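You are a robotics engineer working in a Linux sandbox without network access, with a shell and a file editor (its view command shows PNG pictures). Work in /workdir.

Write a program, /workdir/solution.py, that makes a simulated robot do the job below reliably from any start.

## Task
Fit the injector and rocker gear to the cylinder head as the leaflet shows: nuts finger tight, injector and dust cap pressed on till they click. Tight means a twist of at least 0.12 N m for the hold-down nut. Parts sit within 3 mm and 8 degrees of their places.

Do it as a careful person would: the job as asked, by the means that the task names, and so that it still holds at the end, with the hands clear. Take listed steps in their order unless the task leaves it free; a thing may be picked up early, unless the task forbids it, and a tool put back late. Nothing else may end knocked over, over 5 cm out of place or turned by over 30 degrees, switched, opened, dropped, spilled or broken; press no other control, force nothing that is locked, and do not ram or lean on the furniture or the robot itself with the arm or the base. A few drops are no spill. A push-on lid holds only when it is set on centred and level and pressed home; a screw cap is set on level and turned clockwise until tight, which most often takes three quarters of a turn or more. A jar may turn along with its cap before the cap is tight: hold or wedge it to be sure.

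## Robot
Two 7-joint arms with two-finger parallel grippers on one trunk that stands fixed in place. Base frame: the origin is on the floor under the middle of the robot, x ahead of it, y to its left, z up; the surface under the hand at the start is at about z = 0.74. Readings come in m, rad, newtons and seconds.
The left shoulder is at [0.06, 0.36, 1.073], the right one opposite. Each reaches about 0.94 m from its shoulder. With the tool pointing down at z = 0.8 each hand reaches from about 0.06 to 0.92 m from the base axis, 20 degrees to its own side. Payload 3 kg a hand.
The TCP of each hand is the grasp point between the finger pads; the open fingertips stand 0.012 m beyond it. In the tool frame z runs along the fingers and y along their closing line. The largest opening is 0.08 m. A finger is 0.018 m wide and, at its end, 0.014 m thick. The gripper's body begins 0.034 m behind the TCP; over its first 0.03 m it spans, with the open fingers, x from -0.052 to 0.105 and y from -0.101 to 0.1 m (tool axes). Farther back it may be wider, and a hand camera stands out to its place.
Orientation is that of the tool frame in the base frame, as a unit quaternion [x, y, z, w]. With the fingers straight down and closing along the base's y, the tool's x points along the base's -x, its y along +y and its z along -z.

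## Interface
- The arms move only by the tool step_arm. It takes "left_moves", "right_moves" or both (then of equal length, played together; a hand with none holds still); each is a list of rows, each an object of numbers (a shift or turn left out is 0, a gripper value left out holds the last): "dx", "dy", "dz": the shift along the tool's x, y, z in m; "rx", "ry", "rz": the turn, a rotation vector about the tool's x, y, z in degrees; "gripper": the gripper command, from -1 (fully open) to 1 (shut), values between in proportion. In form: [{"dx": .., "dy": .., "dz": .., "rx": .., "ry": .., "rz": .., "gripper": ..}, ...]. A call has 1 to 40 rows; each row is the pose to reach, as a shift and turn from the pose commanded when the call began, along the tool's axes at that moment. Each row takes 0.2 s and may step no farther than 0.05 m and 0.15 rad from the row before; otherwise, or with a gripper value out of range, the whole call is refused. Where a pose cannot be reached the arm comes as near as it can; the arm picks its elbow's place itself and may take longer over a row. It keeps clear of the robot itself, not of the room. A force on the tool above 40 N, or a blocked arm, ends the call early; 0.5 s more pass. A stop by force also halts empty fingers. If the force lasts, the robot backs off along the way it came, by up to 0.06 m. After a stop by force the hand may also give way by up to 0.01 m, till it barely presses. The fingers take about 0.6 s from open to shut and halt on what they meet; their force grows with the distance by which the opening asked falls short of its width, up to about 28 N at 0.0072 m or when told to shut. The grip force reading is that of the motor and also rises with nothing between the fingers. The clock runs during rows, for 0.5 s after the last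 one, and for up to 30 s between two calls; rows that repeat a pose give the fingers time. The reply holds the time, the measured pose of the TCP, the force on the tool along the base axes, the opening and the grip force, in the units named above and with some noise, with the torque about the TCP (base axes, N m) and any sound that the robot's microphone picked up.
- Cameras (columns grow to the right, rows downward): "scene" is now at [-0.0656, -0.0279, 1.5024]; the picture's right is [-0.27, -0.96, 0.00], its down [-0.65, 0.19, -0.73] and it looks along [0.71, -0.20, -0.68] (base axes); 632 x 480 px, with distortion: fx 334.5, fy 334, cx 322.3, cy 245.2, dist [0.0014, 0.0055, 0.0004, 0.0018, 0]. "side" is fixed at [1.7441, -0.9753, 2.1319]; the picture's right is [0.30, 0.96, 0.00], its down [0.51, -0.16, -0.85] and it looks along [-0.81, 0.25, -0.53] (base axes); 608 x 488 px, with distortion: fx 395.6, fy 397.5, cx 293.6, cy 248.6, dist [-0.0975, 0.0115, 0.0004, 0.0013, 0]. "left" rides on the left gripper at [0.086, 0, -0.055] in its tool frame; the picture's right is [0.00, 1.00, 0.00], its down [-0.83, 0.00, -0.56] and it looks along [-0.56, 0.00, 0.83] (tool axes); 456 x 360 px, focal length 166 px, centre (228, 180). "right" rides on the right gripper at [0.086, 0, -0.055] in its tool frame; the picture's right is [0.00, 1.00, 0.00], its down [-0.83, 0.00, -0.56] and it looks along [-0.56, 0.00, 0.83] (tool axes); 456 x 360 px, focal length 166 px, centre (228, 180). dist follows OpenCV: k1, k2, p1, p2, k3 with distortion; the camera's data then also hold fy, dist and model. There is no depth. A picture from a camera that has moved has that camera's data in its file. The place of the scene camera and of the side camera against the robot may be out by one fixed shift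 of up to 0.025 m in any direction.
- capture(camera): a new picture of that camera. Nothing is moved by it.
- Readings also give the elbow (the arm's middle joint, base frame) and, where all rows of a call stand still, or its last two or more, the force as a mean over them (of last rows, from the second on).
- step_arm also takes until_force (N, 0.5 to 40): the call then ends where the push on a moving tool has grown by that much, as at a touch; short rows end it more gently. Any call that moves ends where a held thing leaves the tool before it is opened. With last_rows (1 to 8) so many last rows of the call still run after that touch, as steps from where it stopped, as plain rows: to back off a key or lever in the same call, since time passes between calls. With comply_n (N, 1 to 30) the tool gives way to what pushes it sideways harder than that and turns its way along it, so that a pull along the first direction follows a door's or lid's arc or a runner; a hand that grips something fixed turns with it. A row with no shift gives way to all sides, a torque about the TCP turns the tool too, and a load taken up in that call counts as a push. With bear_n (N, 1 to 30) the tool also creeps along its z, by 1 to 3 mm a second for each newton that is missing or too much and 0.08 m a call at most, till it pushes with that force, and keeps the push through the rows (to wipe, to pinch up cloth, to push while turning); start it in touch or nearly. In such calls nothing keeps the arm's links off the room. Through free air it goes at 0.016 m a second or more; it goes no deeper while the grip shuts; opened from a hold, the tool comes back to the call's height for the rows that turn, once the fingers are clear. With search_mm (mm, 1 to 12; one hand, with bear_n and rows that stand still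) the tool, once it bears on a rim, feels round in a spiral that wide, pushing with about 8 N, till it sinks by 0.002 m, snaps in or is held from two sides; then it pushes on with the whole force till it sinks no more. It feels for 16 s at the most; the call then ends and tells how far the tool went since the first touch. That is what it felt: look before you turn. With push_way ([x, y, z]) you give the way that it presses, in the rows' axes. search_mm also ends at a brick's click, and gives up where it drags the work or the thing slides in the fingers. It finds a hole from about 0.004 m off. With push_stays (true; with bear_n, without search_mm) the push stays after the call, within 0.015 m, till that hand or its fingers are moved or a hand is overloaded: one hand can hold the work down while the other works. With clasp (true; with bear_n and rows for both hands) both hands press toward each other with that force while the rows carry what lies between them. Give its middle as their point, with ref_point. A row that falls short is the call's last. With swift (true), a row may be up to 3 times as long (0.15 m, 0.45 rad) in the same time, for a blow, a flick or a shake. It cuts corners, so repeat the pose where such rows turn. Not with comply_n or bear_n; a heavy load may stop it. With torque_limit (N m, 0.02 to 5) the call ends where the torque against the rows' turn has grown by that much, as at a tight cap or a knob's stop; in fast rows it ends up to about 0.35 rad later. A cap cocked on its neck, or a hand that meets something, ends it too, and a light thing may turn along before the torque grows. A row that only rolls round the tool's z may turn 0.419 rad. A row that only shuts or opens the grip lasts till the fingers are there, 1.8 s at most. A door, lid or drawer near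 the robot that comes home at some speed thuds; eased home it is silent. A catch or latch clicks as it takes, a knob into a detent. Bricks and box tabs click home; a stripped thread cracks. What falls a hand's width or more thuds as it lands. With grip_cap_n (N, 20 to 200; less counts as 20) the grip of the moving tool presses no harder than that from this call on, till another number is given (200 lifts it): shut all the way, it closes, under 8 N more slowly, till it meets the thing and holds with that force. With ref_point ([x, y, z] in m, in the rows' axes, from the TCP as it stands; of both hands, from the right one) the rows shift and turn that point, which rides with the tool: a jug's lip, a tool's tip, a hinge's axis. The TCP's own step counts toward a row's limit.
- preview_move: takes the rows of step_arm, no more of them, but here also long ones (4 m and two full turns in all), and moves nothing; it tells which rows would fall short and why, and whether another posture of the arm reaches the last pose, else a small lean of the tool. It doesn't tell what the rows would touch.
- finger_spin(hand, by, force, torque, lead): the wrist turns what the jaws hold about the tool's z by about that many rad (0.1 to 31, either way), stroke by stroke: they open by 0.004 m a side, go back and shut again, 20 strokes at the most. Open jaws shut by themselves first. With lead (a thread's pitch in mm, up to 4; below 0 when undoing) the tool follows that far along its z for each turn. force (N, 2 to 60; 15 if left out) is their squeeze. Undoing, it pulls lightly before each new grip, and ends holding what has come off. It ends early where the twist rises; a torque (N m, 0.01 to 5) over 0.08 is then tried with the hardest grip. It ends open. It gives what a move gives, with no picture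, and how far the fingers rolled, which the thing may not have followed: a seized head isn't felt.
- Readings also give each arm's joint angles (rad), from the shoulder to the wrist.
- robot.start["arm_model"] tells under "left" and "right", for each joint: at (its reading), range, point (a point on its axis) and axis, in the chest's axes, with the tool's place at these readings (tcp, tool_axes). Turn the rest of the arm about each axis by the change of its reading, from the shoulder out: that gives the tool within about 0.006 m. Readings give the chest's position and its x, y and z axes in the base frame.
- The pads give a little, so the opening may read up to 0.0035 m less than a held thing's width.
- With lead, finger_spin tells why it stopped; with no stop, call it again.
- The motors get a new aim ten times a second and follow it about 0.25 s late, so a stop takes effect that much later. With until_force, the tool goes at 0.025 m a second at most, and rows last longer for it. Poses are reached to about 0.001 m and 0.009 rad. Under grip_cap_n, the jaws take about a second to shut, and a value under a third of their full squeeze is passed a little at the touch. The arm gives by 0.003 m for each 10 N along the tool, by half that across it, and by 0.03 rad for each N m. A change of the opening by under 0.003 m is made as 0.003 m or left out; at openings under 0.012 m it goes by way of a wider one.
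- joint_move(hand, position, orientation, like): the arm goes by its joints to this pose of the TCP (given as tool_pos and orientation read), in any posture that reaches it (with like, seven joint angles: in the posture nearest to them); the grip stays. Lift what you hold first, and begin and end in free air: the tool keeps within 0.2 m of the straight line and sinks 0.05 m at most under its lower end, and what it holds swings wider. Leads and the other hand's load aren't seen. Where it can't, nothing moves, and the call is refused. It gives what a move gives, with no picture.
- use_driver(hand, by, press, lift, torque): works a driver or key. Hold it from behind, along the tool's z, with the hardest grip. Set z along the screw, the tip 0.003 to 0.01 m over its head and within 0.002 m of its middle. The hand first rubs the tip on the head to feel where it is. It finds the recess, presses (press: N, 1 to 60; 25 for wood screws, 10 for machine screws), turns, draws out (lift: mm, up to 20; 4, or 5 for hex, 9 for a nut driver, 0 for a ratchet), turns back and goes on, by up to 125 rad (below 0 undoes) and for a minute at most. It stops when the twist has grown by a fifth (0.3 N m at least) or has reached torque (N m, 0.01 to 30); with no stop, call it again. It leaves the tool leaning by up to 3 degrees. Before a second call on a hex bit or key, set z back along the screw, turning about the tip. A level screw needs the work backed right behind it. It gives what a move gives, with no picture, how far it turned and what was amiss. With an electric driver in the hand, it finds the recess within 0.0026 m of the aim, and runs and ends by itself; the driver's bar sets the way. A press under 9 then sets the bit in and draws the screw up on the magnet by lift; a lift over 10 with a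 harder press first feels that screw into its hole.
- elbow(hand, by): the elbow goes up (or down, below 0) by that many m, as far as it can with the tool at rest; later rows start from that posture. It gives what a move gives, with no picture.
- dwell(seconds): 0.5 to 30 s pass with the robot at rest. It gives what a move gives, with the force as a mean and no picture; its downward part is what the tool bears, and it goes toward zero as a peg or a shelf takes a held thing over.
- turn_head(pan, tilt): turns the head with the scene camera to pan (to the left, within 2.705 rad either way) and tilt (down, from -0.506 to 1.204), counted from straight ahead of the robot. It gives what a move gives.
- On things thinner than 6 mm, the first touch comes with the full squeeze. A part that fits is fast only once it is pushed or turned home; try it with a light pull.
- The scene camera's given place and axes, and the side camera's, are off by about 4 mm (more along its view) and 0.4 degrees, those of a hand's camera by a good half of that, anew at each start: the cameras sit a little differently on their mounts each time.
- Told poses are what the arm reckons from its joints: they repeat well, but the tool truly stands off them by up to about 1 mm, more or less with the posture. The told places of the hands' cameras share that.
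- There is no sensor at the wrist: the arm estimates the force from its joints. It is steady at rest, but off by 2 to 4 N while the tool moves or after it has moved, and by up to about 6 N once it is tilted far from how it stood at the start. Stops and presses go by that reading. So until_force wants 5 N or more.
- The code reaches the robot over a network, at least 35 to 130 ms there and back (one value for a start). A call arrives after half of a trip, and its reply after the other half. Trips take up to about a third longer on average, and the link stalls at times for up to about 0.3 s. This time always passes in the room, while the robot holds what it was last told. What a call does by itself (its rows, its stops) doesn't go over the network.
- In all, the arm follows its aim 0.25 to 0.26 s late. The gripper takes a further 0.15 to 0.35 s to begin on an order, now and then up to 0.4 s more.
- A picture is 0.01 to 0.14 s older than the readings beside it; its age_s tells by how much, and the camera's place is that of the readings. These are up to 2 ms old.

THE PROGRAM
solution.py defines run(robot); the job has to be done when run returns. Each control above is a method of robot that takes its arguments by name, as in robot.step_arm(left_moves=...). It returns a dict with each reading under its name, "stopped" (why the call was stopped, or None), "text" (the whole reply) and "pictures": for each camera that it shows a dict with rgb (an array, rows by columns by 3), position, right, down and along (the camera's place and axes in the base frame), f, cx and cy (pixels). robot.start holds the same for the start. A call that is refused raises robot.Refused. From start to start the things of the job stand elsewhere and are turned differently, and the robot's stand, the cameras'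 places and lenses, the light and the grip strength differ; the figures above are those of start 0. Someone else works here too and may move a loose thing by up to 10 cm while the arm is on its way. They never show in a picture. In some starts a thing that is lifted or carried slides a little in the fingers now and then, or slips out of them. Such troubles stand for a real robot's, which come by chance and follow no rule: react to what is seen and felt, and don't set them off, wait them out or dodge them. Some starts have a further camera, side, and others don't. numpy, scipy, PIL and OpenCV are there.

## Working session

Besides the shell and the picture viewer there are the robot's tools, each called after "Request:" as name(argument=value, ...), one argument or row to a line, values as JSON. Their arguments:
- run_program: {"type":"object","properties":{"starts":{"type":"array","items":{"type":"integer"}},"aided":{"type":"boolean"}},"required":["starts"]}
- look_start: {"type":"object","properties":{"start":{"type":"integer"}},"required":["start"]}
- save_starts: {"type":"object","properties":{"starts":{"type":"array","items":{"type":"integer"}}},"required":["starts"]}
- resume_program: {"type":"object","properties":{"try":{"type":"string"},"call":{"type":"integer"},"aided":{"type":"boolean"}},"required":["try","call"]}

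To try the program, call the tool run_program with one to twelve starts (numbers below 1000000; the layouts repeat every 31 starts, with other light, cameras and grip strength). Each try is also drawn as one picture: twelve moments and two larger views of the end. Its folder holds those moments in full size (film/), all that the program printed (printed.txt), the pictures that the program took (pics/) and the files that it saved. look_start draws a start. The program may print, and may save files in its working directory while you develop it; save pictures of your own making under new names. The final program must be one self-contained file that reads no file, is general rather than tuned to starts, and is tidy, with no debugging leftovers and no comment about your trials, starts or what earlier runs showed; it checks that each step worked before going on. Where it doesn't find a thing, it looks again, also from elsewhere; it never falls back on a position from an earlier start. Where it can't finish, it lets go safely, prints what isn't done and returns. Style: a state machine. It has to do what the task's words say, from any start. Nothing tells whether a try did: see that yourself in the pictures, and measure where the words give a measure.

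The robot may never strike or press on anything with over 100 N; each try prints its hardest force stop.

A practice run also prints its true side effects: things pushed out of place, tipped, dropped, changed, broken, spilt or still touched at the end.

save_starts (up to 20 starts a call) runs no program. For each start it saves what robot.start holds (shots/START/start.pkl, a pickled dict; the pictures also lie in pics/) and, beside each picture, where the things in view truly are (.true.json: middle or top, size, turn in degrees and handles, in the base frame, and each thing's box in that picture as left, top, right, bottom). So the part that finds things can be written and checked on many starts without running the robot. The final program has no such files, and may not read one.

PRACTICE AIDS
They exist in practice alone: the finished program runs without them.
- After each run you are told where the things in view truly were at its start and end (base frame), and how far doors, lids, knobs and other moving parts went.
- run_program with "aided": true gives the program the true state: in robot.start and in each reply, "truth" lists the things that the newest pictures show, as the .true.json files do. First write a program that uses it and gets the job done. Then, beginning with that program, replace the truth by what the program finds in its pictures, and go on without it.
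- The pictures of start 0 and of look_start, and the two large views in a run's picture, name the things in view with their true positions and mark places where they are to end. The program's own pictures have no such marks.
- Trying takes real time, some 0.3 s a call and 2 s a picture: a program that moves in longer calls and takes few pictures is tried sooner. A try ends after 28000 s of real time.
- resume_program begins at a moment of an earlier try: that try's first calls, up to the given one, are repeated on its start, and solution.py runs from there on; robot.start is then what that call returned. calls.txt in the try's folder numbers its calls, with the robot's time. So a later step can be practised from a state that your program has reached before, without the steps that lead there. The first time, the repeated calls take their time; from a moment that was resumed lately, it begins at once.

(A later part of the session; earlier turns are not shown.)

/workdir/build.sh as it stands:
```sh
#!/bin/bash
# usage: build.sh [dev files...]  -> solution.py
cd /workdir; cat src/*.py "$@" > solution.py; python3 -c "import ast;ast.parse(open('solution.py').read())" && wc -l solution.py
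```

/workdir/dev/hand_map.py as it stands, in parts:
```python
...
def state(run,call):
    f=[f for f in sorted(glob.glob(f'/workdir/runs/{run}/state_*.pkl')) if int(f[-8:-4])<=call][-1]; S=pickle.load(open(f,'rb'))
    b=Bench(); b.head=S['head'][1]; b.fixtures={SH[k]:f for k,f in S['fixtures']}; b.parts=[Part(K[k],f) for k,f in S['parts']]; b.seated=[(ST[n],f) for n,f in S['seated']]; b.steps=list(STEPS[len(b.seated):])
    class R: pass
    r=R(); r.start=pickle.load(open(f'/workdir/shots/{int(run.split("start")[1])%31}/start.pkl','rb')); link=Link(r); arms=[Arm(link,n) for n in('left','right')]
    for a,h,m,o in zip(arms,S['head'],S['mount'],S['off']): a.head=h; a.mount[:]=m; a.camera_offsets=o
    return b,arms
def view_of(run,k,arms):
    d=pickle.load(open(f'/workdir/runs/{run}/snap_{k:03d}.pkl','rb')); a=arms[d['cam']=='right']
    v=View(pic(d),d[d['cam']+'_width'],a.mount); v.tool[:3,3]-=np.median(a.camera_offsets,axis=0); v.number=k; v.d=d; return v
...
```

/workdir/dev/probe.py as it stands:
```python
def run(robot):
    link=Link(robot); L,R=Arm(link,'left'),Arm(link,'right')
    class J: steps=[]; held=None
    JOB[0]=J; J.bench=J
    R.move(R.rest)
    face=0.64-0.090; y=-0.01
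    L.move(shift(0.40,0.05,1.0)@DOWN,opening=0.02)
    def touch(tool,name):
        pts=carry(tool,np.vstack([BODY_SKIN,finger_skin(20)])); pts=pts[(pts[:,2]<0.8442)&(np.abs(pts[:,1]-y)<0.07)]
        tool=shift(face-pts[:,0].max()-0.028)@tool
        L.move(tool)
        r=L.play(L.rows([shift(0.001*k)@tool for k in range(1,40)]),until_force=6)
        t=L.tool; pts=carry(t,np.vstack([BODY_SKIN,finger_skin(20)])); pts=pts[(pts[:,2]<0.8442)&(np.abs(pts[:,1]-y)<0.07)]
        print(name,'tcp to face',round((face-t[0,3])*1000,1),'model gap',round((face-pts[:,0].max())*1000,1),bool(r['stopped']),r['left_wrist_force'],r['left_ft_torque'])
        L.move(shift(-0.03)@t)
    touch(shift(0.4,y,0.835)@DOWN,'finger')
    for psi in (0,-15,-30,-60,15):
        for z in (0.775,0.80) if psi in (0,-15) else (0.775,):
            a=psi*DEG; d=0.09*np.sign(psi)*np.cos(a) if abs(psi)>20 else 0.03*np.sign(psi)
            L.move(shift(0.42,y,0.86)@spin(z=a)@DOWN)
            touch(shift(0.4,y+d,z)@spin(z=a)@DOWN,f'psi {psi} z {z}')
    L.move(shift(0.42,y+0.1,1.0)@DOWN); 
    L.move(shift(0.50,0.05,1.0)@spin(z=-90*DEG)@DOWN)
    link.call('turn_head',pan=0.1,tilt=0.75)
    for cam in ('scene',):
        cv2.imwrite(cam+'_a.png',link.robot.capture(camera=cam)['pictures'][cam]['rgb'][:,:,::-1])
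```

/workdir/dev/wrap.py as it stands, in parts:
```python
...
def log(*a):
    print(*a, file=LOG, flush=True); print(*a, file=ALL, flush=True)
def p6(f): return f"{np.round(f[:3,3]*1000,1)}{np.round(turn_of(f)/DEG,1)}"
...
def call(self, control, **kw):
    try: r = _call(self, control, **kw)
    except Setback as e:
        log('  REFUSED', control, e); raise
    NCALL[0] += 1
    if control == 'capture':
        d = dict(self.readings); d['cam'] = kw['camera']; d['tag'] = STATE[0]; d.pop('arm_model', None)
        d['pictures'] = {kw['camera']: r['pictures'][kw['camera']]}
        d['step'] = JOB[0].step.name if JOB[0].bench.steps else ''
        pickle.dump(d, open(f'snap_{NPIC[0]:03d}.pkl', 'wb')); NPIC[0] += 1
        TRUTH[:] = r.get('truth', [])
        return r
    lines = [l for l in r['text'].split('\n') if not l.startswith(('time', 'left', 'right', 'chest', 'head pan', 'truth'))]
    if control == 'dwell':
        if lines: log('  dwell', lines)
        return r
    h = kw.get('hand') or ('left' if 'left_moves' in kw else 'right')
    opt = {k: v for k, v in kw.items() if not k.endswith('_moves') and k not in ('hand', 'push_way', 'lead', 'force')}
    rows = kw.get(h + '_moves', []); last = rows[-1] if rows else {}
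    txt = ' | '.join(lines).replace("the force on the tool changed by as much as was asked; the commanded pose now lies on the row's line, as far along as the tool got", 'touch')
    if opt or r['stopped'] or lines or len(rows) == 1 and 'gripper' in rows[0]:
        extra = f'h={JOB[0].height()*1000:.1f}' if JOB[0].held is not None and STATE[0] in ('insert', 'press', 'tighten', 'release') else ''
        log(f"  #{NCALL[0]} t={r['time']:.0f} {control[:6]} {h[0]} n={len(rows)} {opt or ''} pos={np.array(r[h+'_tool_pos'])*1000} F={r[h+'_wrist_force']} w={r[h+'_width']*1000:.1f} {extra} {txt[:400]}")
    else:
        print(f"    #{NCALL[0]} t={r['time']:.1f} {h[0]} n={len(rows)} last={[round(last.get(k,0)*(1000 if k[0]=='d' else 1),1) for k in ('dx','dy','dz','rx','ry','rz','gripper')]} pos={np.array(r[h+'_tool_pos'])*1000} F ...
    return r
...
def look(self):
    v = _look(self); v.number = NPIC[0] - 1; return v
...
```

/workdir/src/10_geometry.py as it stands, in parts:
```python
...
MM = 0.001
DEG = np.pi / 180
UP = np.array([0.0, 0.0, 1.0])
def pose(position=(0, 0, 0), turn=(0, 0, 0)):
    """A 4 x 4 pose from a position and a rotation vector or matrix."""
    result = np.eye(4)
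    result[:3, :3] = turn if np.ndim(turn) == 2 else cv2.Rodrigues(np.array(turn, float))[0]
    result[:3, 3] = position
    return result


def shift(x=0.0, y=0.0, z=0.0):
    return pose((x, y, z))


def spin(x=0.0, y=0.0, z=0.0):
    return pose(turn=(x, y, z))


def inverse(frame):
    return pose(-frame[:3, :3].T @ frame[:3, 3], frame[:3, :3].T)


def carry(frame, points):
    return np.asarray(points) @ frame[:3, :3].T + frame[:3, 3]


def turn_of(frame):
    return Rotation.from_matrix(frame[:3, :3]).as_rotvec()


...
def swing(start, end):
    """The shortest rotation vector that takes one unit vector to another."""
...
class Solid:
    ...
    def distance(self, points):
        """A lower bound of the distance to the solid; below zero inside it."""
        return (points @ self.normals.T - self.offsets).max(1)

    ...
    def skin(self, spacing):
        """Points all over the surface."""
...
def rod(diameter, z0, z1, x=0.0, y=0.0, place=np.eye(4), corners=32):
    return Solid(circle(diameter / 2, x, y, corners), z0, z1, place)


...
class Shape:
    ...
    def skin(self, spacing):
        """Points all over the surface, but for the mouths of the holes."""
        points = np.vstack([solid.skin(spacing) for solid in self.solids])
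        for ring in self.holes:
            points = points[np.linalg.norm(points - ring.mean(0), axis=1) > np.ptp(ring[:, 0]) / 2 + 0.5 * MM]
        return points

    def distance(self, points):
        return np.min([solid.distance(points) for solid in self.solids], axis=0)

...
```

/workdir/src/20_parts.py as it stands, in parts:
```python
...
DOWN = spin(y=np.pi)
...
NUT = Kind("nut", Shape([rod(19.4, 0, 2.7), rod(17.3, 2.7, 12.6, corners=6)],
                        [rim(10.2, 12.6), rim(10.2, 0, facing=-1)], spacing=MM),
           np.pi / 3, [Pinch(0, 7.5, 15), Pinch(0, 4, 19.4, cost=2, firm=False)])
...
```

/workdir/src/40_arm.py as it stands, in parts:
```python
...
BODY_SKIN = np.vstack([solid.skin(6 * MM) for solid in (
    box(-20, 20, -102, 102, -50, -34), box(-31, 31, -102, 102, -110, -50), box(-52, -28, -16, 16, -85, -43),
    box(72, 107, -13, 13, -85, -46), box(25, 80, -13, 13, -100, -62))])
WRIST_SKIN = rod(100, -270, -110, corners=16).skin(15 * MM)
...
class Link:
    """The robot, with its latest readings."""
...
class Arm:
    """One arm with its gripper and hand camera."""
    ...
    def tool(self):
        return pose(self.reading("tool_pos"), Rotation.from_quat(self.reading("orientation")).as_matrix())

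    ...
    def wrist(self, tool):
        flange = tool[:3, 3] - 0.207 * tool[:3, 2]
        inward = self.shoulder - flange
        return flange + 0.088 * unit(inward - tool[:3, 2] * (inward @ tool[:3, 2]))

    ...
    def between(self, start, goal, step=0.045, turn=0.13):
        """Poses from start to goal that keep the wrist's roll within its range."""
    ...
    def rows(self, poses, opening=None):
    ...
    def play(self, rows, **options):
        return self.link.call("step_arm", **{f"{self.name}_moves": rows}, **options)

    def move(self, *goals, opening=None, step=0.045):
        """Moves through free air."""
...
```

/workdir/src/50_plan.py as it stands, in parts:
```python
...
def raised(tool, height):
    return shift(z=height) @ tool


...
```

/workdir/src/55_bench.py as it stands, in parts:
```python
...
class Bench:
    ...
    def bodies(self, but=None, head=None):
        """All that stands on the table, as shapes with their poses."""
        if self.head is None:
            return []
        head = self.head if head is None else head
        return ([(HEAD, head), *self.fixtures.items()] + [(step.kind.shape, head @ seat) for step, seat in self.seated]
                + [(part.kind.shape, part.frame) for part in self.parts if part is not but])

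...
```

Request:
run_program(
  starts=[5],
  aided=true,
)

```text
start 5: the program crashed; ended at 6 s after 3 calls; force stops 1, the hardest at 40 N; side effects: none; picture: runs/015_start5/film.png
truly, at the start (base frame, m): injector clamp middle [0.684, 0.423, 0.746], turned -157.0 degrees; valve bridge middle [0.457, -0.025, 0.747], turned 153.0 degrees; long rocker arm middle [0.747, -0.458, 0.754], turned 120.0 degrees; valve bridge middle [0.455, -0.33, 0.747], turned -57.0 degrees; short rocker arm middle [0.782, -0.132, 0.755], turned -91.0 degrees; rocker pedestal middle [0.852, -0.335, 0.761], turned 43.0 degrees; new injector middle [0.69, 0.295, 0.831], turned -90.0 degrees; dust cap middle [0.674, 0.249, 0.755], turned 144.0 degrees; hold-down nut middle [0.445, 0.084, 0.747], turned 118.0 degrees; hold-down nut middle [0.501, 0.046, 0.747], turned -67.0 degrees; hold-down nut middle [0.678, 0.122, 0.747], turned 45.0 degrees; head kit board middle [0.645, -0.275, 0.749], turned -90.0 degrees; head kit board middle [0.64, 0.24, 0.788], turned -90.0 degrees
truly, at the end (base frame, m): injector clamp middle [0.684, 0.423, 0.746], turned -157.0 degrees; valve bridge middle [0.457, -0.025, 0.747], turned 153.0 degrees; long rocker arm middle [0.747, -0.458, 0.754], turned 120.0 degrees; valve bridge middle [0.455, -0.33, 0.747], turned -57.0 degrees; short rocker arm middle [0.782, -0.132, 0.755], turned -91.0 degrees; rocker pedestal middle [0.852, -0.335, 0.761], turned 43.0 degrees; new injector middle [0.69, 0.295, 0.831], turned -90.0 degrees; dust cap middle [0.674, 0.249, 0.755], turned 144.0 degrees; hold-down nut middle [0.445, 0.084, 0.747], turned 118.0 degrees; hold-down nut middle [0.501, 0.046, 0.747], turned -67.0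 degrees; hold-down nut middle [0.678, 0.122, 0.747], turned 45.0 degrees; head kit board middle [0.64, 0.24, 0.788], turned -90.0 degrees; head kit board middle [0.645, -0.275, 0.749], turned -90.0 degrees; leaflet middle [0.889, 0.162, 0.873], turned -87.0 degrees
Traceback (most recent call last):
  File "solution.py", line 1741, in run
    touch(shift(0.4,y,0.835)@DOWN,'finger')
    ~~~~~^^^^^^^^^^^^^^^^^^^^^^^^^^^^^^^^^^
  File "solution.py", line 1736, in touch
    L.move(tool)
    ~~~~~~^^^^^^
  File "solution.py", line 966, in move
    raise Setback(f"the {self.name} arm did not get there ({stopped or 'it fell short'})")
<run_path>.Setback: the left arm did not get there (stopped in row 5 (left hand): the force on the tool passed its limit at 40 N (the readings are from after the stop); the commanded pose is now the measured one)
```

View /workdir/view/a.png

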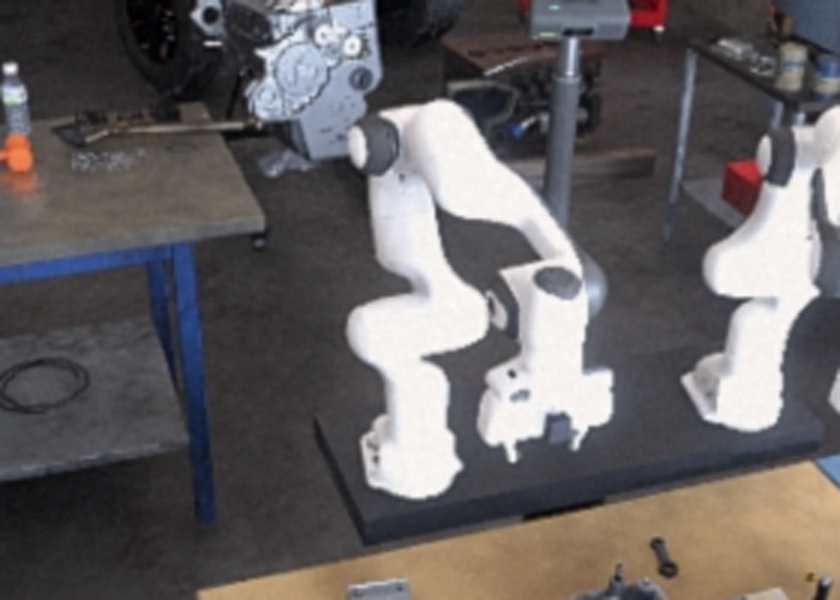

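```bash
cd /workdir && python3 - <<'EOF'
p='dev/probe.py'; s=open(p).read()
s=s.replace("touch(shift(0.4,y,0.835)@DOWN,'finger')","touch(shift(0.4,y,0.84)@spin(y=-25*DEG)@DOWN,'finger')")
s=s.replace("    L.move(shift(0.42,y+0.1,1.0)@DOWN); \n","")
s=s[:s.index("    L.move(shift(0.50,0.05,1.0)")]+'''    L.move(shift(0.42,y,1.0)@DOWN)
    R.move(shift(0.45,-0.2,1.05)@DOWN)
    for k,(psi,lp) in enumerate(((0,(0.45,0.15,0.93)),(-90,(0.45,0.15,0.93)),(90,(0.45,0.15,0.93)),(-170,(0.45,0.15,0.93)))):
        L.move(shift(*lp)@spin(z=psi*DEG)@DOWN)
        if k==0:
            goal=shift(0.45,-0.10,1.05)@spin(z=90*DEG)@spin(y=-45*DEG)@DOWN
            R.move(shift(0,-0.08,0)@goal)
        R.look()
'''
open(p,'w').write(s)
EOF
./build.sh dev/wrap.py dev/probe.py
```

```text
1754 solution.py
```

Request:
run_program(
  starts=[5],
  aided=true,
)

```text
start 5: the program crashed; ended at 97 s after 35 calls; force stops 1, the hardest at 40 N; side effects: none; picture: runs/016_start5/film.png
truly, at the start (base frame, m): injector clamp middle [0.684, 0.423, 0.746], turned -157.0 degrees; valve bridge middle [0.457, -0.025, 0.747], turned 153.0 degrees; long rocker arm middle [0.747, -0.458, 0.754], turned 120.0 degrees; valve bridge middle [0.455, -0.33, 0.747], turned -57.0 degrees; short rocker arm middle [0.782, -0.132, 0.755], turned -91.0 degrees; rocker pedestal middle [0.852, -0.335, 0.761], turned 43.0 degrees; new injector middle [0.69, 0.295, 0.831], turned -90.0 degrees; dust cap middle [0.674, 0.249, 0.755], turned 144.0 degrees; hold-down nut middle [0.445, 0.084, 0.747], turned 118.0 degrees; hold-down nut middle [0.501, 0.046, 0.747], turned -67.0 degrees; hold-down nut middle [0.678, 0.122, 0.747], turned 45.0 degrees; head kit board middle [0.645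, -0.275, 0.749], turned -90.0 degrees; head kit board middle [0.64, 0.24, 0.788], turned -90.0 degrees
truly, at the end (base frame, m): injector clamp middle [0.684, 0.423, 0.746], turned -157.0 degrees; valve bridge middle [0.457, -0.025, 0.747], turned 153.0 degrees; long rocker arm middle [0.747, -0.458, 0.754], turned 120.0 degrees; valve bridge middle [0.455, -0.33, 0.747], turned -57.0 degrees; short rocker arm middle [0.782, -0.132, 0.755], turned -91.0 degrees; rocker pedestal middle [0.852, -0.335, 0.761], turned 43.0 degrees; new injector middle [0.69, 0.295, 0.831], turned -90.0 degrees; dust cap middle [0.674, 0.249, 0.755], turned 144.0 degrees; hold-down nut middle [0.445, 0.084, 0.747], turned 118.0 degrees; hold-down nut middle [0.501, 0.046, 0.747], turned -67.0 degrees; hold-down nut middle [0.678, 0.122, 0.747], turned 45.0 degrees; head kit board middle [0.645, -0.275, 0.749], turned -90.0 degrees; head kit board middle [0.64, 0.24, 0.788], turned -90.0 degrees
finger tcp to face 13.4 model gap -0.4 True [-0.5, 1.0, 0.6] [-0.09, 0.07, 0.04]
psi 0 z 0.775 tcp to face 51.9 model gap 0.1 True [-2.4, 1.5, -0.7] [-0.25, -0.12, 0.04]
psi 0 z 0.8 tcp to face 41.7 model gap -10.2 True [-1.2, -0.4, -0.2] [-0.09, -0.05, -0.04]
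psi -15 z 0.775 tcp to face 54.4 model gap -2.5 True [-1.9, 0.5, 1.8] [-0.09, -0.22, 0.04]
psi -15 z 0.8 tcp to face 43.3 model gap -10.9 False [-1.1, -0.5, 0.6] [-0.1, -0.03, 0.09]
psi -30 z 0.775 tcp to face 66.5 model gap -11.6 False [0.7, 0.9, -0.2] [-0.14, 0.16, -0.02]
psi -60 z 0.775 tcp to face 94.8 model gap -9.0 True [-0.4, 0.2, -0.5] [-0.01, -0.12, 0.02]
psi 15 z 0.775 tcp to face 54.2 model gap -1.8 True [-0.4, -0.3, -1.4] [0.0, -0.05, 0.0]
Traceback (most recent call last):
  File "solution.py", line 1748, in run
    R.move(shift(0.45,-0.2,1.05)@DOWN)
    ~~~~~~^^^^^^^^^^^^^^^^^^^^^^^^^^^^
  File "solution.py", line 966, in move
    raise Setback(f"the {self.name} arm did not get there ({stopped or 'it fell short'})")
<run_path>.Setback: the right arm did not get there (stopped in row 8 (left hand): the force on the tool passed its limit at 40 N (the readings are from after the stop); the commanded pose is now the measured one)
```

```bash
cd /workdir && cat >> dev/hand_map.py <<'EOF'
def fk(model,q,chest=np.array([0,0,1.0729])):
    T=np.eye(4); P=[];A=[]
    for a0,p,ax,qi in zip(model['at'],model['point'],model['axis'],q):
        p=np.array(p);ax=np.array(ax); P.append(carry(T,p)+chest); A.append(T[:3,:3]@ax)
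        T=T@pose(p,ax*(qi-a0))@pose(-p)
    return np.array(P),np.array(A),shift(*chest)@T@pose(model['tcp'],np.array(model['tool_axes']).T)
EOF
python3 - <<'EOF'
exec(open('/workdir/dev/hand_map.py').read())
b,arms=state('014_start5',505); v=view_of('014_start5',110,arms)
m=arms[0].link.readings['arm_model']['left']; q=v.d['left_joint angles']; print(q)
P,A,T=fk(m,q); print(p6(T),p6(v.tool)); print('wrist',P[5]*1000,'model',arms[0].wrist(v.tool)*1000,'axis6',A[5],'elbow',P[3])
for dz in (0,-0.011):
    t=raised(v.tool,dz)
    def dist(pts): return min((s.distance(carry(inverse(f),pts)).min()*1000,k) for k,(s,f) in enumerate(b.bodies()) if s is not NUT.shape)
    print('hand',dist(carry(t,BODY_SKIN)),'wrist',dist(carry(t,WRIST_SKIN)))
    for L in (0.06,0.09,0.11,0.13):
        cyl=carry(pose(P[5]+dz*UP,swing(UP,-A[5])),rod(104,-56,L*1000).skin(0.006)); print('  bulge',L,dist(cyl))
EOF
grep -n "== insert \[right bridge" -B9 -A12 runs/014_start7/log.txt | cut -c1-250 | sed -n 1,26p;  grep -n "held thing left" -B12 -A6 runs/014_start7/log.txt | cut -c1-250 | head -40
```

```text
[-0.251, 0.932, 0.677, 1.703, -0.689, 0.763, -1.105]
[678.1 122.9 779.5][141.2 107.4  -5.2] [677.9 123.4 779.1][141.3 107.4  -5.3]
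wrist [617.13 196.33 983.17] model [599.36 166.61 985.41] axis6 [ 0.67  0.74 -0.06] elbow [0.36 0.38 1.21]
hand (np.float64(6.172407937042198), 0) wrist (np.float64(37.189196621202896), 0)
  bulge 0.06 (np.float64(80.54544475599886), 0)
  bulge 0.09 (np.float64(63.38912051655242), 11)
  bulge 0.11 (np.float64(52.7187495906393), 11)
  bulge 0.13 (np.float64(51.66179715668401), 11)
hand (np.float64(6.815209289672025), 0) wrist (np.float64(35.010124967298566), 0)
  bulge 0.06 (np.float64(79.53302237092596), 0)
  bulge 0.09 (np.float64(62.79211553131252), 0)
  bulge 0.11 (np.float64(49.95386230163589), 11)
  bulge 0.13 (np.float64(48.56722787855515), 11)
163-  #331 t=797 step_a r n=1  pos=[ 667.8 -144.5  916.3] F=[-2.8, -1.6, 0.1] w=14.6  stops so far: 1, the hardest at 40 N
164-  #332 t=798 step_a r n=1  pos=[ 667.8 -144.5  916.3] F=[-2.6, -1.6, 0.2] w=14.6  stops so far: 1, the hardest at 40 N
165-  #333 t=798 step_a r n=1  pos=[ 668.5 -144.2  915.2] F=[-3.1, -1.6, 0.9] w=14.6  stops so far: 1, the hardest at 40 N
166-  dwell ['stops so far: 1, the hardest at 40 N']
167-  see_held bridge v[72] sup 0.34 moved [-0.6  0.5 -0.1][0.  0.4 0.1] at [ 651.3 -144.7  900.5] lean 0 err [-1.6 -0.7  2.6] true tilt 2 yaw -91.0
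168-  see_head head v[72] sup 0.43 moved [-0.1 -0.1 -0. ][ 0.  -0.   0.1] at [ 639.9 -110.5  739.1] lean 0 
169-  #336 t=800 step_a r n=1  pos=[ 668.5 -144.2  916.1] F=[-0.1, -0.7, -0.9] w=14.6  stops so far: 1, the hardest at 40 N
170-  #337 t=801 step_a r n=1  pos=[ 668.4 -143.7  915.9] F=[-1.9, -1.6, -0.6] w=14.6  stops so far: 1, the hardest at 40 N
171-  #338 t=802 step_a r n=1  pos=[ 668.1 -144.   915.9] F=[-1.2, -2.0, 0.3] w=14.6  stops so far: 1, the hardest at 40 N
172:== insert [right bridge] #338 t=802 cpu=75 pic 73 held [-8.9  0.5 20.6][  -1.  -154.7   -0.5]
173-  #339 t=804 step_a r n=3 {'until_force': 9} pos=[ 668.  -144.2  910.1] F=[-1.2, -1.7, 1.1] w=14.6 h=3.2 stops so far: 1, the hardest at 40 N | stopped in row 3 (right hand): touch
174-  #340 t=805 step_a r n=2 {'until_force': 9} pos=[ 668.1 -144.3  910.1] F=[-1.1, -2.0, 1.8] w=14.6 h=3.2 stops so far: 1, the hardest at 40 N | stopped in row 2 (right hand): touch
175-  #341 t=813 step_a r n=3 {'bear_n': 10, 'search_mm': 3} pos=[ 667.7 -145.1  910. ] F=[0.1, -1.4, -0.3] w=14.6 h=2.9 the right tool went since the first touch: [-0.0003, -0.0008, -0.0001] | stops so far: 1, the hardest at 40 N | stopped in row 3 
176-  #342 t=814 step_a r n=1 {'until_force': 9} pos=[ 667.7 -145.1  910. ] F=[0.0, -1.7, -0.7] w=14.6 h=2.9 stops so far: 1, the hardest at 40 N | stopped in row 1 (right hand): touch
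177-  #343 t=815 step_a r n=1 {'until_force': 9} pos=[ 667.7 -145.1  910. ] F=[-0.1, -1.6, -0.5] w=14.6 h=2.9 stops so far: 1, the hardest at 40 N | stopped in row 1 (right hand): touch
178-  #344 t=822 step_a r n=3 {'bear_n': 10, 'search_mm': 3} pos=[ 666.8 -145.   909.9] F=[0.3, -1.6, 0.8] w=14.6 h=2.8 the right tool went since the first touch: [-0.0009, -0.0001, 0.0] | stops so far: 1, the hardest at 40 N | stopped in row 3 (righ
179-  #345 t=823 step_a r n=1 {'until_force': 9} pos=[ 666.8 -145.   909.9] F=[-0.6, -2.3, 0.8] w=14.6 h=2.8 stops so far: 1, the hardest at 40 N | stopped in row 1 (right hand): touch
180-  #346 t=824 step_a r n=1 {'until_force': 9} pos=[ 666.8 -145.   909.9] F=[-0.1, -2.0, 0.7] w=14.6 h=2.8 stops so far: 1, the hardest at 40 N | stopped in row 1 (right hand): touch
181-  EXC Setback('the right bridge does not go on')
182-== recover [right bridge] #346 t=824 cpu=75 pic 73
183-  #347 t=826 step_a r n=5  pos=[ 666.4 -145.2  958.8] F=[-1.3, -2.0, -2.2] w=14.6  stops so far: 1, the hardest at 40 N
184-== align [right bridge] #347 t=826 cpu=75 pic 73
--
189-  #351 t=829 step_a r n=1  pos=[ 668.6 -144.4  915.3] F=[-1.5, -1.0, -0.9] w=14.6  stops so far: 1, the hardest at 40 N
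190-  #352 t=830 step_a r n=1  pos=[ 668.6 -144.2  916.2] F=[-1.5, -0.7, -1.0] w=14.6  stops so far: 1, the hardest at 40 N
191-  #353 t=830 step_a r n=1  pos=[ 668.6 -143.9  916.3] F=[-1.5, -0.5, -1.0] w=14.6  stops so far: 1, the hardest at 40 N
331-  #463 t=988 step_a r n=1  pos=[ 797.1 -205.6  811.7] F=[-1.2, -2.4, 0.0] w=61.5  stops so far: 1, the hardest at 40 N
332-  #464 t=990 step_a r n=6 {'until_force': 12} pos=[ 796.3 -206.7  784.2] F=[-0.1, -0.9, 0.8] w=61.5  stops so far: 1, the hardest at 40 N
333-  #465 t=991 step_a r n=1  pos=[ 797.9 -205.8  785.1] F=[-1.4, -3.0, 0.5] w=61.5  stops so far: 1, the hardest at 40 N
334-  #466 t=992 step_a r n=1  pos=[ 796.3 -205.9  784.6] F=[-1.3, -2.5, 0.0] w=61.5  stops so far: 1, the hardest at 40 N
335-  #467 t=992 step_a r n=1  pos=[ 796.5 -206.9  784.6] F=[-1.1, -1.8, 0.4] w=61.5  stops so far: 1, the hardest at 40 N
336-  #468 t=994 step_a r n=1  pos=[ 797.  -206.8  784.9] F=[-0.4, -2.0, 0.1] w=32.9  stops so far: 1, the hardest at 40 N
337-  #469 t=996 step_a r n=3  pos=[ 796.7 -206.4  814.2] F=[-1.0, -1.6, -3.7] w=33.0  stops so far: 1, the hardest at 40 N
338-  dwell ['stops so far: 1, the hardest at 40 N']
339-  see_held pedestal v[89] sup 0.36 moved [ 1.  -0.5  0.1][ 0.1 -4.   1.1] at [ 797.5 -165.6  767.1] lean 4 err [ 0.6 -2.   6.5] true tilt 11 yaw 89.0
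340-== align [pedestal] #471 t=997 cpu=81 pic 90
341-  #472 t=1002 step_a r n=20  pos=[ 757.2 -134.5 1038.7] F=[1.8, 3.4, 0.7] w=33.8  stops so far: 1, the hardest at 40 N
342-  #473 t=1003 step_a r n=1  pos=[ 756.2 -137.7 1034.4] F=[0.4, 3.4, -0.9] w=34.4  stops so far: 1, the hardest at 40 N
343:  #474 t=1005 step_a r n=18  pos=[ 737.  -104.5 1017.8] F=[0.5, -2.1, 0.5] w=0.0  stops so far: 1, the hardest at 40 N | stopped in row 9 (right hand): the held thing left the tool; the commanded pose is now the measured one
344:  EXC Setback('the right arm did not get there (stopped in row 9 (right hand): the held thing left the tool; the commanded pose is now the measured one)')
345-== recover [pedestal] #474 t=1005 cpu=81 pic 90
346-== choose [pedestal] #474 t=1005 cpu=81 pic 90
347-== survey [pedestal] #474 t=1005 cpu=81 pic 90
348-  #475 t=1009 step_a r n=16  pos=[ 359.7 -520.5 1138.7] F=[0.6, -1.3, -0.1] w=0.0  stops so far: 1, the hardest at 40 N
349-  #476 t=1012 step_a l n=8  pos=[ 469.9  360.  1050.5] F=[0.9, 0.1, 2.3] w=80.0  stops so far: 1, the hardest at 40 N
350-  dwell ['stops so far: 1, the hardest at 40 N']
```

```bash
cd /workdir && sed -i "s/'chest', 'head pan', 'truth'))\]/'chest', 'head pan', 'truth', 'stops so far'))]/" dev/wrap.py && cat > dev/lg.sh <<'EOF'
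#!/bin/bash
# lg.sh run from-pattern lines
grep -v -e "see_head" -e "dwell" /workdir/runs/$1/log.txt | sed 's/stops so far: [0-9]*, the hardest at [0-9]* N\( | \)\?//; s/; the commanded pose is now the measured one//; s/(the readings are from after the stop)//' | grep -v -E "^  #[0-9]+ t=[0-9]+ step_a [lr] n=([2-9]|[12][0-9])  pos.* w=[0-9.]+ *$" | grep -A${3:-30} -m1 -- "$2" | cut -c1-${4:-200}
EOF
chmod +x dev/lg.sh; dev/lg.sh 014_start7 "== choose \[right bridge" 24; echo; dev/lg.sh 014_start7 "== choose \[pedestal" 8; grep -n "passed its limit" -B3 runs/014_start7/all.txt | cut -c1-220|head -5; grep -E "recognise|EXC" runs/014_start7/log.txt | tail -12 | cut -c1-200
```

```text
== choose [right bridge] #298 t=756 cpu=70 pic 66
== inspect [right bridge] #298 t=756 cpu=74 pic 66 plan right cost 8.3 pitch -24 x -10 depth 1.5 open 33 seat True lean 24
  follow d=0.5 bridge v[66, 67] sup 0.54 moved [-0.1 -0.1 -0. ][ 0. -0.  0.] at [ 892.5 -404.1  740. ] lean 0 err [ 0.5 -0.1  0.1] true tilt 0 yaw 154.0
== pick [right bridge] #305 t=771 cpu=74 pic 68
  #306 t=772 step_a r n=1  pos=[ 885.7 -417.1  782.4] F=[-0.9, -1.9, -0.3] w=32.7  
  #307 t=772 step_a r n=1  pos=[ 886.  -416.3  783.3] F=[-0.6, -2.0, -0.5] w=32.7  
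  #308 t=773 step_a r n=1  pos=[ 884.8 -415.6  783.6] F=[-0.3, -2.2, 0.4] w=32.7  
  #309 t=775 step_a r n=6 {'until_force': 12} pos=[ 885.3 -416.6  755.7] F=[0.8, -1.8, 0.6] w=32.7  
  #310 t=776 step_a r n=1  pos=[ 885.1 -416.6  756.8] F=[0.4, -1.4, 0.4] w=32.7  
  #311 t=777 step_a r n=1  pos=[ 886.3 -416.7  756.9] F=[0.1, -2.5, -0.4] w=32.7  
  #312 t=778 step_a r n=1  pos=[ 884.8 -416.6  756. ] F=[-0.7, -2.2, 0.7] w=32.7  
  #313 t=778 step_a r n=1  pos=[ 884.6 -416.5  756.5] F=[-1.0, -1.5, 1.5] w=14.7  
  see_held bridge v[68] sup 0.52 moved [0.1 0.3 0.1][ 0.  -0.6  0.2] at [ 894.3 -404.9  770.5] lean 1 err [ 0.3 -0.9 -0.4] true tilt 1 yaw 139.0
== align [right bridge] #316 t=781 cpu=74 pic 69
  see_held bridge v[69] sup 0.37 moved [-0.6  0.  -0.1][ 0.  -1.2  0. ] at [ 650.8 -144.   906.5] lean 1 err [-0.1 -0.   2.6] true tilt 5 yaw -90.0
  #321 t=790 step_a r n=1  pos=[ 666.5 -144.5  917.6] F=[-1.3, -1.3, -0.6] w=14.7  
  #322 t=790 step_a r n=1  pos=[ 666.6 -144.8  917.1] F=[-0.8, -1.0, -1.4] w=14.7  
  #323 t=791 step_a r n=1  pos=[ 666.6 -143.9  916.3] F=[-2.9, -1.2, -1.8] w=14.7  
  see_held bridge v[70] sup 0.34 moved [-0.3  0.2 -0.1][ 0.   0.5 -0.7] at [ 651.1 -144.3  900.5] lean 0 err [-0.9 -0.3  2.6] true tilt 6 yaw -90.0
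  #326 t=793 step_a r n=1  pos=[ 666.6 -144.2  916.4] F=[-2.9, -1.6, -1.8] w=14.7  
  #327 t=794 step_a r n=1  pos=[ 667.5 -144.4  918.5] F=[-0.6, -1.5, -0.6] w=14.7  
  #328 t=795 step_a r n=1  pos=[ 666.9 -144.2  917.6] F=[-3.3, -1.3, 1.4] w=14.7  
  see_held bridge v[71] sup 0.42 moved [-0.7 -0.2 -0.1][-0.   2.1 -0.2] at [ 651.2 -144.2  901.6] lean 2 err [-1.1 -0.2  2.7] true tilt 5 yaw -91.0
  #331 t=797 step_a r n=1  pos=[ 667.8 -144.5  916.3] F=[-2.8, -1.6, 0.1] w=14.6  
  #332 t=798 step_a r n=1  pos=[ 667.8 -144.5  916.3] F=[-2.6, -1.6, 0.2] w=14.6  

== choose [pedestal] #452 t=966 cpu=76 pic 87
== inspect [pedestal] #452 t=966 cpu=80 pic 87 plan right cost 9.9 pitch 24 x 38 depth 1.5 open 62 seat True lean 24
  follow d=0.9 pedestal v[87, 88] sup 0.69 moved [ 0.  0. -0.][-0.  0. -0.] at [ 815.4 -168.6  740. ] lean 0 err [-0.6  0.4  0.4] true tilt 0 yaw 61.0
== pick [pedestal] #460 t=986 cpu=81 pic 89
  #461 t=987 step_a r n=1  pos=[ 796.9 -206.8  811.8] F=[-1.6, -2.0, 0.7] w=61.5  
  #462 t=988 step_a r n=1  pos=[ 797.1 -205.6  811.6] F=[-0.2, -1.7, -0.3] w=61.5  
  #463 t=988 step_a r n=1  pos=[ 797.1 -205.6  811.7] F=[-1.2, -2.4, 0.0] w=61.5  
  #464 t=990 step_a r n=6 {'until_force': 12} pos=[ 796.3 -206.7  784.2] F=[-0.1, -0.9, 0.8] w=61.5  
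  #465 t=991 step_a r n=1  pos=[ 797.9 -205.8  785.1] F=[-1.4, -3.0, 0.5] w=61.5  
210-    #266 t=727.7 r n=1 last=[-0.4, 0.2, 0.8, -0.0, 0.0, -0.0, 0] pos=[ 638.1 -276.9  762.3] F=[-1.5, -1.1, 5.7] w=27.2 q=[-0.012, 0.668, 0.182, 1.974, -0.543, 0.644, -0.819]
211-    #267 t=728.5 r n=1 last=[-0.4, 0.3, 0.8, -0.0, 0.0, -0.0, 0] pos=[ 638.  -276.8  762.3] F=[-0.1, -1.9, 8.3] w=27.0 q=[-0.014, 0.668, 0.182, 1.974, -0.543, 0.642, -0.819]
212-    #268 t=729.3 r n=1 last=[-0.3, 0.2, 0.9, -0.0, 0.0, -0.0, 0] pos=[ 637.8 -276.7  762.2] F=[-0.2, -2.2, 11.8] w=27.0 q=[-0.014, 0.668, 0.182, 1.974, -0.543, 0.642, -0.819]
213:  #269 t=730 step_a r n=1  pos=[ 636.7 -275.9  762.3] F=[-1.4, -1.8, 2.9] w=14.8  stops so far: 1, the hardest at 40 N | stopped in row 1 (right hand): the force on the tool passed its limit at 40 N (the readings are
  recognise pedestal v[100, 101] sup 0.59 moved [ 1.7  0.8 -0.7][ 0.8 -0.7  0.1] at [ 884.5 -199.1  782.2] lean 179 err [ 0.8 -0.8 -0.3] true tilt 180 yaw -66.0
  EXC Setback('no pedestal can be gripped where it lies')
  recognise pedestal v[112, 113] sup 0.58 moved [ 1.7  0.7 -0.4][ 0.8 -1.   0.3] at [ 884.5 -199.   782.5] lean 179 err [ 0.8 -0.7  0. ] true tilt 180 yaw -66.0
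  EXC Setback('no pedestal can be gripped where it lies')
  recognise pedestal v[124, 125] sup 0.58 moved [ 1.8  0.7 -0.6][ 0.7 -0.8  0.1] at [ 884.8 -198.9  782.3] lean 179 err [ 1.1 -0.6 -0.1] true tilt 180 yaw -66.0
  EXC Setback('no pedestal can be gripped where it lies')
  recognise pedestal v[136, 137] sup 0.59 moved [ 1.7  0.7 -0.5][ 0.8 -1.   0.2] at [ 884.7 -199.   782.4] lean 179 err [ 1.1 -0.7 -0.1] true tilt 180 yaw -66.0
  EXC Setback('no pedestal can be gripped where it lies')
  recognise pedestal v[148, 149] sup 0.58 moved [ 0.  -0.  -0.2][ 0.6 -1.   0. ] at [ 884.8 -199.   782.7] lean 179 err [ 1.2 -0.8  0.3] true tilt 180 yaw -66.0
  EXC Setback('no pedestal can be gripped where it lies')
  recognise pedestal v[160, 161] sup 0.53 moved [-0.2 -0.  -3.2][-0.2  0.6 -0.4] at [ 884.  -200.   779.8] lean 179 err [-0.2 -2.  -2.7] true tilt 180 yaw -66.0
  EXC Setback('no pedestal can be gripped where it lies')
```

```bash
cd /workdir && dev/lg.sh 014_start3 "== choose \[clamp" 30; dev/lg.sh 014_start0 "== choose \[pedestal" 3
```

```text
== choose [clamp] #167 t=296 cpu=59 pic 46
== inspect [clamp] #167 t=296 cpu=60 pic 46 plan left cost 1.6 pitch 0 x -35 depth 4.0 open 29 seat True lean 6
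  follow d=0.6 clamp v[46, 47] sup 0.21 moved [-0.2 -1.1  0.4][-0.   0.1 -2.9] at [736.  194.1 749.3] lean 6 err [-39.1 -11.1   5.6] true tilt 0 yaw 62.0
  recognise clamp v[48, 49] sup 0.39 moved [0.1 0.2 0.1][-0.  -0.   4.1] at [778.3 214.8 740.1] lean 0 err [ -9.9 -11.3  -0.3] true tilt 0 yaw 62.0
  EXC Setback('the clamp does not lie as it did')
== recover [clamp] #179 t=313 cpu=62 pic 50
== choose [clamp] #179 t=313 cpu=62 pic 50
== inspect [clamp] #179 t=313 cpu=64 pic 50 plan left cost 4.0 pitch -4 x -35 depth 1.5 open 35 seat True lean 4
  follow d=0.3 clamp v[50, 51] sup 0.38 moved [-0.  -0.   0.2][-0.  -0.  -0.1] at [778.1 214.9 740.2] lean 0 err [-10.8 -11.7  -0.2] true tilt 0 yaw 62.0
  EXC Setback('the fingers have too little room at the clamp')
== recover [clamp] #185 t=322 cpu=64 pic 52
== choose [clamp] #185 t=322 cpu=64 pic 52
== inspect [clamp] #185 t=322 cpu=66 pic 52 plan left cost 4.0 pitch 0 x -35 depth 4.0 open 43 seat True lean 0
  follow d=0.4 clamp v[52, 53] sup 0.40 moved [ 0.1  0.2 -0. ][-0. -0.  4.] at [778.4 215.  740. ] lean 0 err [-8.1 -9.7 -0.4] true tilt 0 yaw 62.0
== pick [clamp] #191 t=329 cpu=66 pic 54
  #195 t=334 step_a l n=5 {'until_force': 12} pos=[801.2 187.7 763.4] F=[-0.6, 1.4, -0.3] w=43.0  stopped in row 5 (left hand): touch
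  #196 t=335 step_a l n=2 {'until_force': 12} pos=[801.3 188.1 763.7] F=[-0.1, 1.1, -0.7] w=43.0  stopped in row 2 (left hand): touch
  EXC Setback('the fingers met something on their way to the clamp')
== recover [clamp] #196 t=335 cpu=66 pic 54
== choose [clamp] #196 t=335 cpu=66 pic 54
== inspect [clamp] #196 t=335 cpu=68 pic 54 plan left cost 4.0 pitch -4 x -35 depth 1.5 open 35 seat True lean 4
  follow d=0.4 clamp v[54, 55] sup 0.41 moved [-0.   0.   0.3][ 0. -0. -0.] at [778.4 214.9 740.3] lean 0 err [-7.7 -9.6 -0. ] true tilt 0 yaw 62.0
== pick [clamp] #202 t=342 cpu=68 pic 56
  #205 t=346 step_a l n=5 {'until_force': 12} pos=[801.7 189.2 764.2] F=[-1.0, 1.3, -0.6] w=35.3  stopped in row 5 (left hand): touch
  #206 t=347 step_a l n=2 {'until_force': 12} pos=[800.8 188.6 764.2] F=[1.1, 3.2, 7.7] w=35.7  
  EXC Setback('the fingers met something on their way to the clamp')
== recover [clamp] #206 t=347 cpu=68 pic 56
== choose [clamp] #206 t=347 cpu=68 pic 56
== inspect [clamp] #206 t=347 cpu=70 pic 56 plan left cost 4.0 pitch -4 x -35 depth 1.5 open 35 seat True lean 4
  follow d=0.2 clamp v[56, 57] sup 0.42 moved [ 0.  -0.   0.4][ 0. -0. -0.] at [778.5 214.7 740.4] lean 0 err [-7.7 -9.8  0. ] true tilt 0 yaw 62.0
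== pick [clamp] #213 t=355 cpu=70 pic 58
== choose [pedestal] #347 t=718 cpu=78 pic 76
== inspect [pedestal] #347 t=718 cpu=78 pic 76 plan right cost 0.6 pitch 0 x 0 depth 4.0 open 45 seat True lean 0
  EXC Setback('the right arm has no place to look from')
== recover [pedestal] #347 t=718 cpu=78 pic 76
```

```bash
cd /workdir && cat > dev/probe.py <<'EOF'
def run(robot):
    link=Link(robot); L,R=Arm(link,'left'),Arm(link,'right')
    class J: steps=[]; held=None
    JOB[0]=J; J.bench=J
    aim={'left':L.tool,'right':R.tool}
    def go(a,goal,step=0.045,extra=0):
        poses=a.between(aim[a.name],goal,step)+[goal]*extra; back=inverse(aim[a.name]); rows=[]
        for t in poses:
            c=back@t; rows.append(dict(zip(("dx","dy","dz","rx","ry","rz"),np.r_[c[:3,3],turn_of(c)/DEG].tolist())))
        a.play(rows); aim[a.name]=goal
        return np.round((a.tool[:3,3]-goal[:3,3])*1000,1)
    def err(a): return np.round((a.tool[:3,3]-aim[a.name][:3,3])*1000,1)
    go(L,L.rest)
    for P in (shift(0.55,-0.3,0.95)@DOWN,shift(0.80,-0.50,0.87)@DOWN,shift(0.78,-0.1,1.0)@spin(z=1.2)@DOWN):
        go(R,shift(z=1.05-P[2,3])@P)
        log('big',go(R,P),np.round(turn_of(inverse(P)@R.tool)/DEG,2)); link.call('dwell',seconds=0.5); log(' dwell',err(R)); link.call('dwell',seconds=1); log(' dwell',err(R))
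        log(' still',[go(R,P).tolist() for _ in range(3)])
        for ax in range(3):
            d=np.eye(3)[ax]
            log(' ax',ax,[ (k,go(R,shift(*d*k*MM)@P).tolist()) for k in (0.5,1,1.5,2,1,0,-1,0)])
        log(' from above',[(go(R,shift(z=0.02)@P),go(R,P,0.005).tolist())[1] for _ in range(3)])
        log(' from above+2',[(go(R,shift(z=0.02)@P),go(R,P,0.005,2).tolist())[1] for _ in range(3)])
        go(R,shift(z=1.05-P[2,3])@P)
EOF
./build.sh dev/wrap.py dev/probe.py
```

```text
1748 solution.py
```

Request:
run_program(
  starts=[7],
  aided=true,
)

```text
start 7: the program ran to its end; ended at 135 s after 133 calls; force stops 0; side effects: none; picture: runs/017_start7/film.png
truly, at the start (base frame, m): injector clamp middle [0.594, 0.046, 0.754], turned -56.0 degrees; valve bridge middle [0.636, -0.288, 0.755], turned 172.0 degrees; long rocker arm middle [0.429, -0.352, 0.754], turned -173.0 degrees; valve bridge middle [0.892, -0.404, 0.747], turned 154.0 degrees; short rocker arm middle [0.46, -0.122, 0.755], turned -49.0 degrees; rocker pedestal middle [0.816, -0.169, 0.761], turned 61.0 degrees; new injector middle [0.7, 0.179, 0.831], turned -94.0 degrees; dust cap middle [0.705, 0.274, 0.748], turned 132.0 degrees; hold-down nut middle [0.432, 0.231, 0.747], turned 16.0 degrees; hold-down nut middle [0.491, -0.016, 0.747], turned 13.0 degrees; hold-down nut middle [0.729, 0.123, 0.754], turned 34.0 degrees; head kit board middle [0.645, -0.375, 0.749], turned -90.0 degrees; head kit board middle [0.646, 0.127, 0.788], turned -94.0 degrees
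truly, at the end (base frame, m): injector clamp middle [0.594, 0.046, 0.754], turned -56.0 degrees; valve bridge middle [0.636, -0.288, 0.755], turned 172.0 degrees; long rocker arm middle [0.429, -0.352, 0.754], turned -173.0 degrees; valve bridge middle [0.892, -0.404, 0.747], turned 154.0 degrees; short rocker arm middle [0.46, -0.122, 0.755], turned -49.0 degrees; rocker pedestal middle [0.816, -0.169, 0.761], turned 61.0 degrees; new injector middle [0.7, 0.179, 0.831], turned -94.0 degrees; dust cap middle [0.705, 0.274, 0.748], turned 132.0 degrees; hold-down nut middle [0.432, 0.231, 0.747], turned 16.0 degrees; hold-down nut middle [0.491, -0.016, 0.747], turned 13.0 degrees; hold-down nut middle [0.729, 0.123, 0.754], turned 34.0 degrees; head kit board middle [0.646, 0.127, 0.788], turned -94.0 degrees; head kit board middle [0.645, -0.375, 0.749], turned -90.0 degrees; leaflet middle [0.904, 0.254, 0.873], turned -101.0 degrees
```

```bash
cd /workdir && cat runs/017_start7/log.txt | cut -c1-260
```

```text
big [-0.4  0.5  0.8] [ 0.1  0.  -0.2]
 dwell [-0.1  0.3  0.5]
 dwell [-0.1  0.3  0.5]
 still [[-0.1, 0.3, 0.5], [-0.1, 0.3, 0.5], [-0.1, 0.3, 0.5]]
 ax 0 [(0.5, [-0.6, 0.3, 0.5]), (1, [-0.3, 0.0, 0.5]), (1.5, [-0.8, 0.0, 0.6]), (2, [0.0, -0.2, 0.2]), (1, [0.0, 0.1, 0.6]), (0, [0.1, 0.3, 0.6]), (-1, [0.0, 0.4, -0.4]), (0, [0.0, 0.2, -0.2])]
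 ax 1 [(0.5, [0.0, -0.2, -0.3]), (1, [0.1, 0.4, -0.3]), (1.5, [0.1, -0.2, -0.4]), (2, [0.2, 0.0, -0.3]), (1, [0.2, 0.4, -0.4]), (0, [0.1, 0.1, -0.3]), (-1, [-0.2, 0.2, -0.2]), (0, [-0.1, 0.3, -0.1])]
 ax 2 [(0.5, [0.0, 0.0, 0.3]), (1, [0.0, 0.0, -0.2]), (1.5, [0.0, 0.2, 0.2]), (2, [0.0, 0.2, -0.3]), (1, [-0.2, 0.1, -0.5]), (0, [-0.1, 0.0, -0.2]), (-1, [0.0, 0.2, -0.3]), (0, [-0.2, 0.0, -0.4])]
 from above [[-0.1, 0.0, -0.2], [0.0, 0.0, -0.2], [0.3, 0.1, 0.4]]
 from above+2 [[0.3, 0.0, 0.1], [0.0, 0.1, 0.0], [0.5, 0.3, 0.3]]
big [-0.1  0.8  0.7] [-0.   0.  -0.1]
 dwell [-0.3  0.6 -0.1]
 dwell [-0.3  0.6 -0.2]
 still [[-0.3, 0.7, -0.2], [-0.3, 0.6, -0.2], [-0.3, 0.6, -0.2]]
 ax 0 [(0.5, [0.2, 0.8, 0.0]), (1, [-0.3, 0.8, 0.0]), (1.5, [0.1, 0.1, 0.1]), (2, [-0.5, 0.2, -0.1]), (1, [-0.6, 0.6, -0.3]), (0, [0.7, 0.6, 0.1]), (-1, [0.8, 0.8, 0.0]), (0, [-0.2, 0.8, -0.1])]
 ax 1 [(0.5, [-0.2, 0.3, -0.1]), (1, [-0.2, 0.9, -0.1]), (1.5, [-0.2, 0.3, 0.0]), (2, [-0.1, 0.8, -0.3]), (1, [-0.3, 0.7, -0.2]), (0, [-0.4, 0.6, -0.5]), (-1, [0.0, 0.4, 0.0]), (0, [0.1, 0.4, 0.1])]
 ax 2 [(0.5, [0.2, 0.3, -0.3]), (1, [0.1, 0.2, -0.1]), (1.5, [0.1, 0.2, -0.7]), (2, [0.1, 0.3, 0.0]), (1, [0.1, 0.4, -0.1]), (0, [0.0, 0.4, 0.0]), (-1, [0.1, 0.3, -0.4]), (0, [0.0, 0.3, -0.3])]
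 from above [[-0.1, 0.4, 0.3], [0.1, 0.3, 0.0], [0.0, 0.4, 0.1]]
 from above+2 [[0.1, 0.2, 0.0], [0.0, 0.2, 0.1], [-0.1, -0.1, -0.1]]
big [-0.4  0.1  1.2] [ 0.1 -0.1 -0.1]
 dwell [-0.4  0.1  0.1]
 dwell [-0.4  0.1  0.1]
 still [[-0.4, 0.1, 0.1], [-0.4, 0.2, 0.1], [-0.4, 0.1, 0.1]]
 ax 0 [(0.5, [0.0, 0.0, 0.0]), (1, [-0.5, 0.0, 0.2]), (1.5, [-0.1, -0.2, 0.4]), (2, [-0.6, -0.2, 0.3]), (1, [0.4, -0.2, 0.3]), (0, [0.5, -0.1, 0.2]), (-1, [0.4, 0.0, 0.4]), (0, [-0.6, 0.0, 0.1])]
 ax 1 [(0.5, [-0.5, 0.5, 0.1]), (1, [-0.5, 0.0, 0.1]), (1.5, [-0.4, 0.4, 0.1]), (2, [-0.3, -0.1, 0.1]), (1, [-0.3, 0.9, 0.1]), (0, [0.6, 0.4, -0.1]), (-1, [0.4, 0.4, 0.0]), (0, [0.4, 0.5, 0.0])]
 ax 2 [(0.5, [0.4, 0.5, 0.2]), (1, [0.4, 0.5, -0.3]), (1.5, [0.4, 0.4, 0.2]), (2, [0.4, 0.4, -0.3]), (1, [0.4, 0.4, 0.7]), (0, [0.3, 0.5, 0.5]), (-1, [0.3, 0.5, 0.3]), (0, [0.3, 0.4, 0.3])]
 from above [[-0.2, 0.7, 0.4], [-0.3, 0.7, 0.3], [-0.2, 0.7, 0.0]]
 from above+2 [[-0.4, 0.8, 0.3], [0.1, 0.7, 0.4], [-0.1, 0.7, 0.1]]
```

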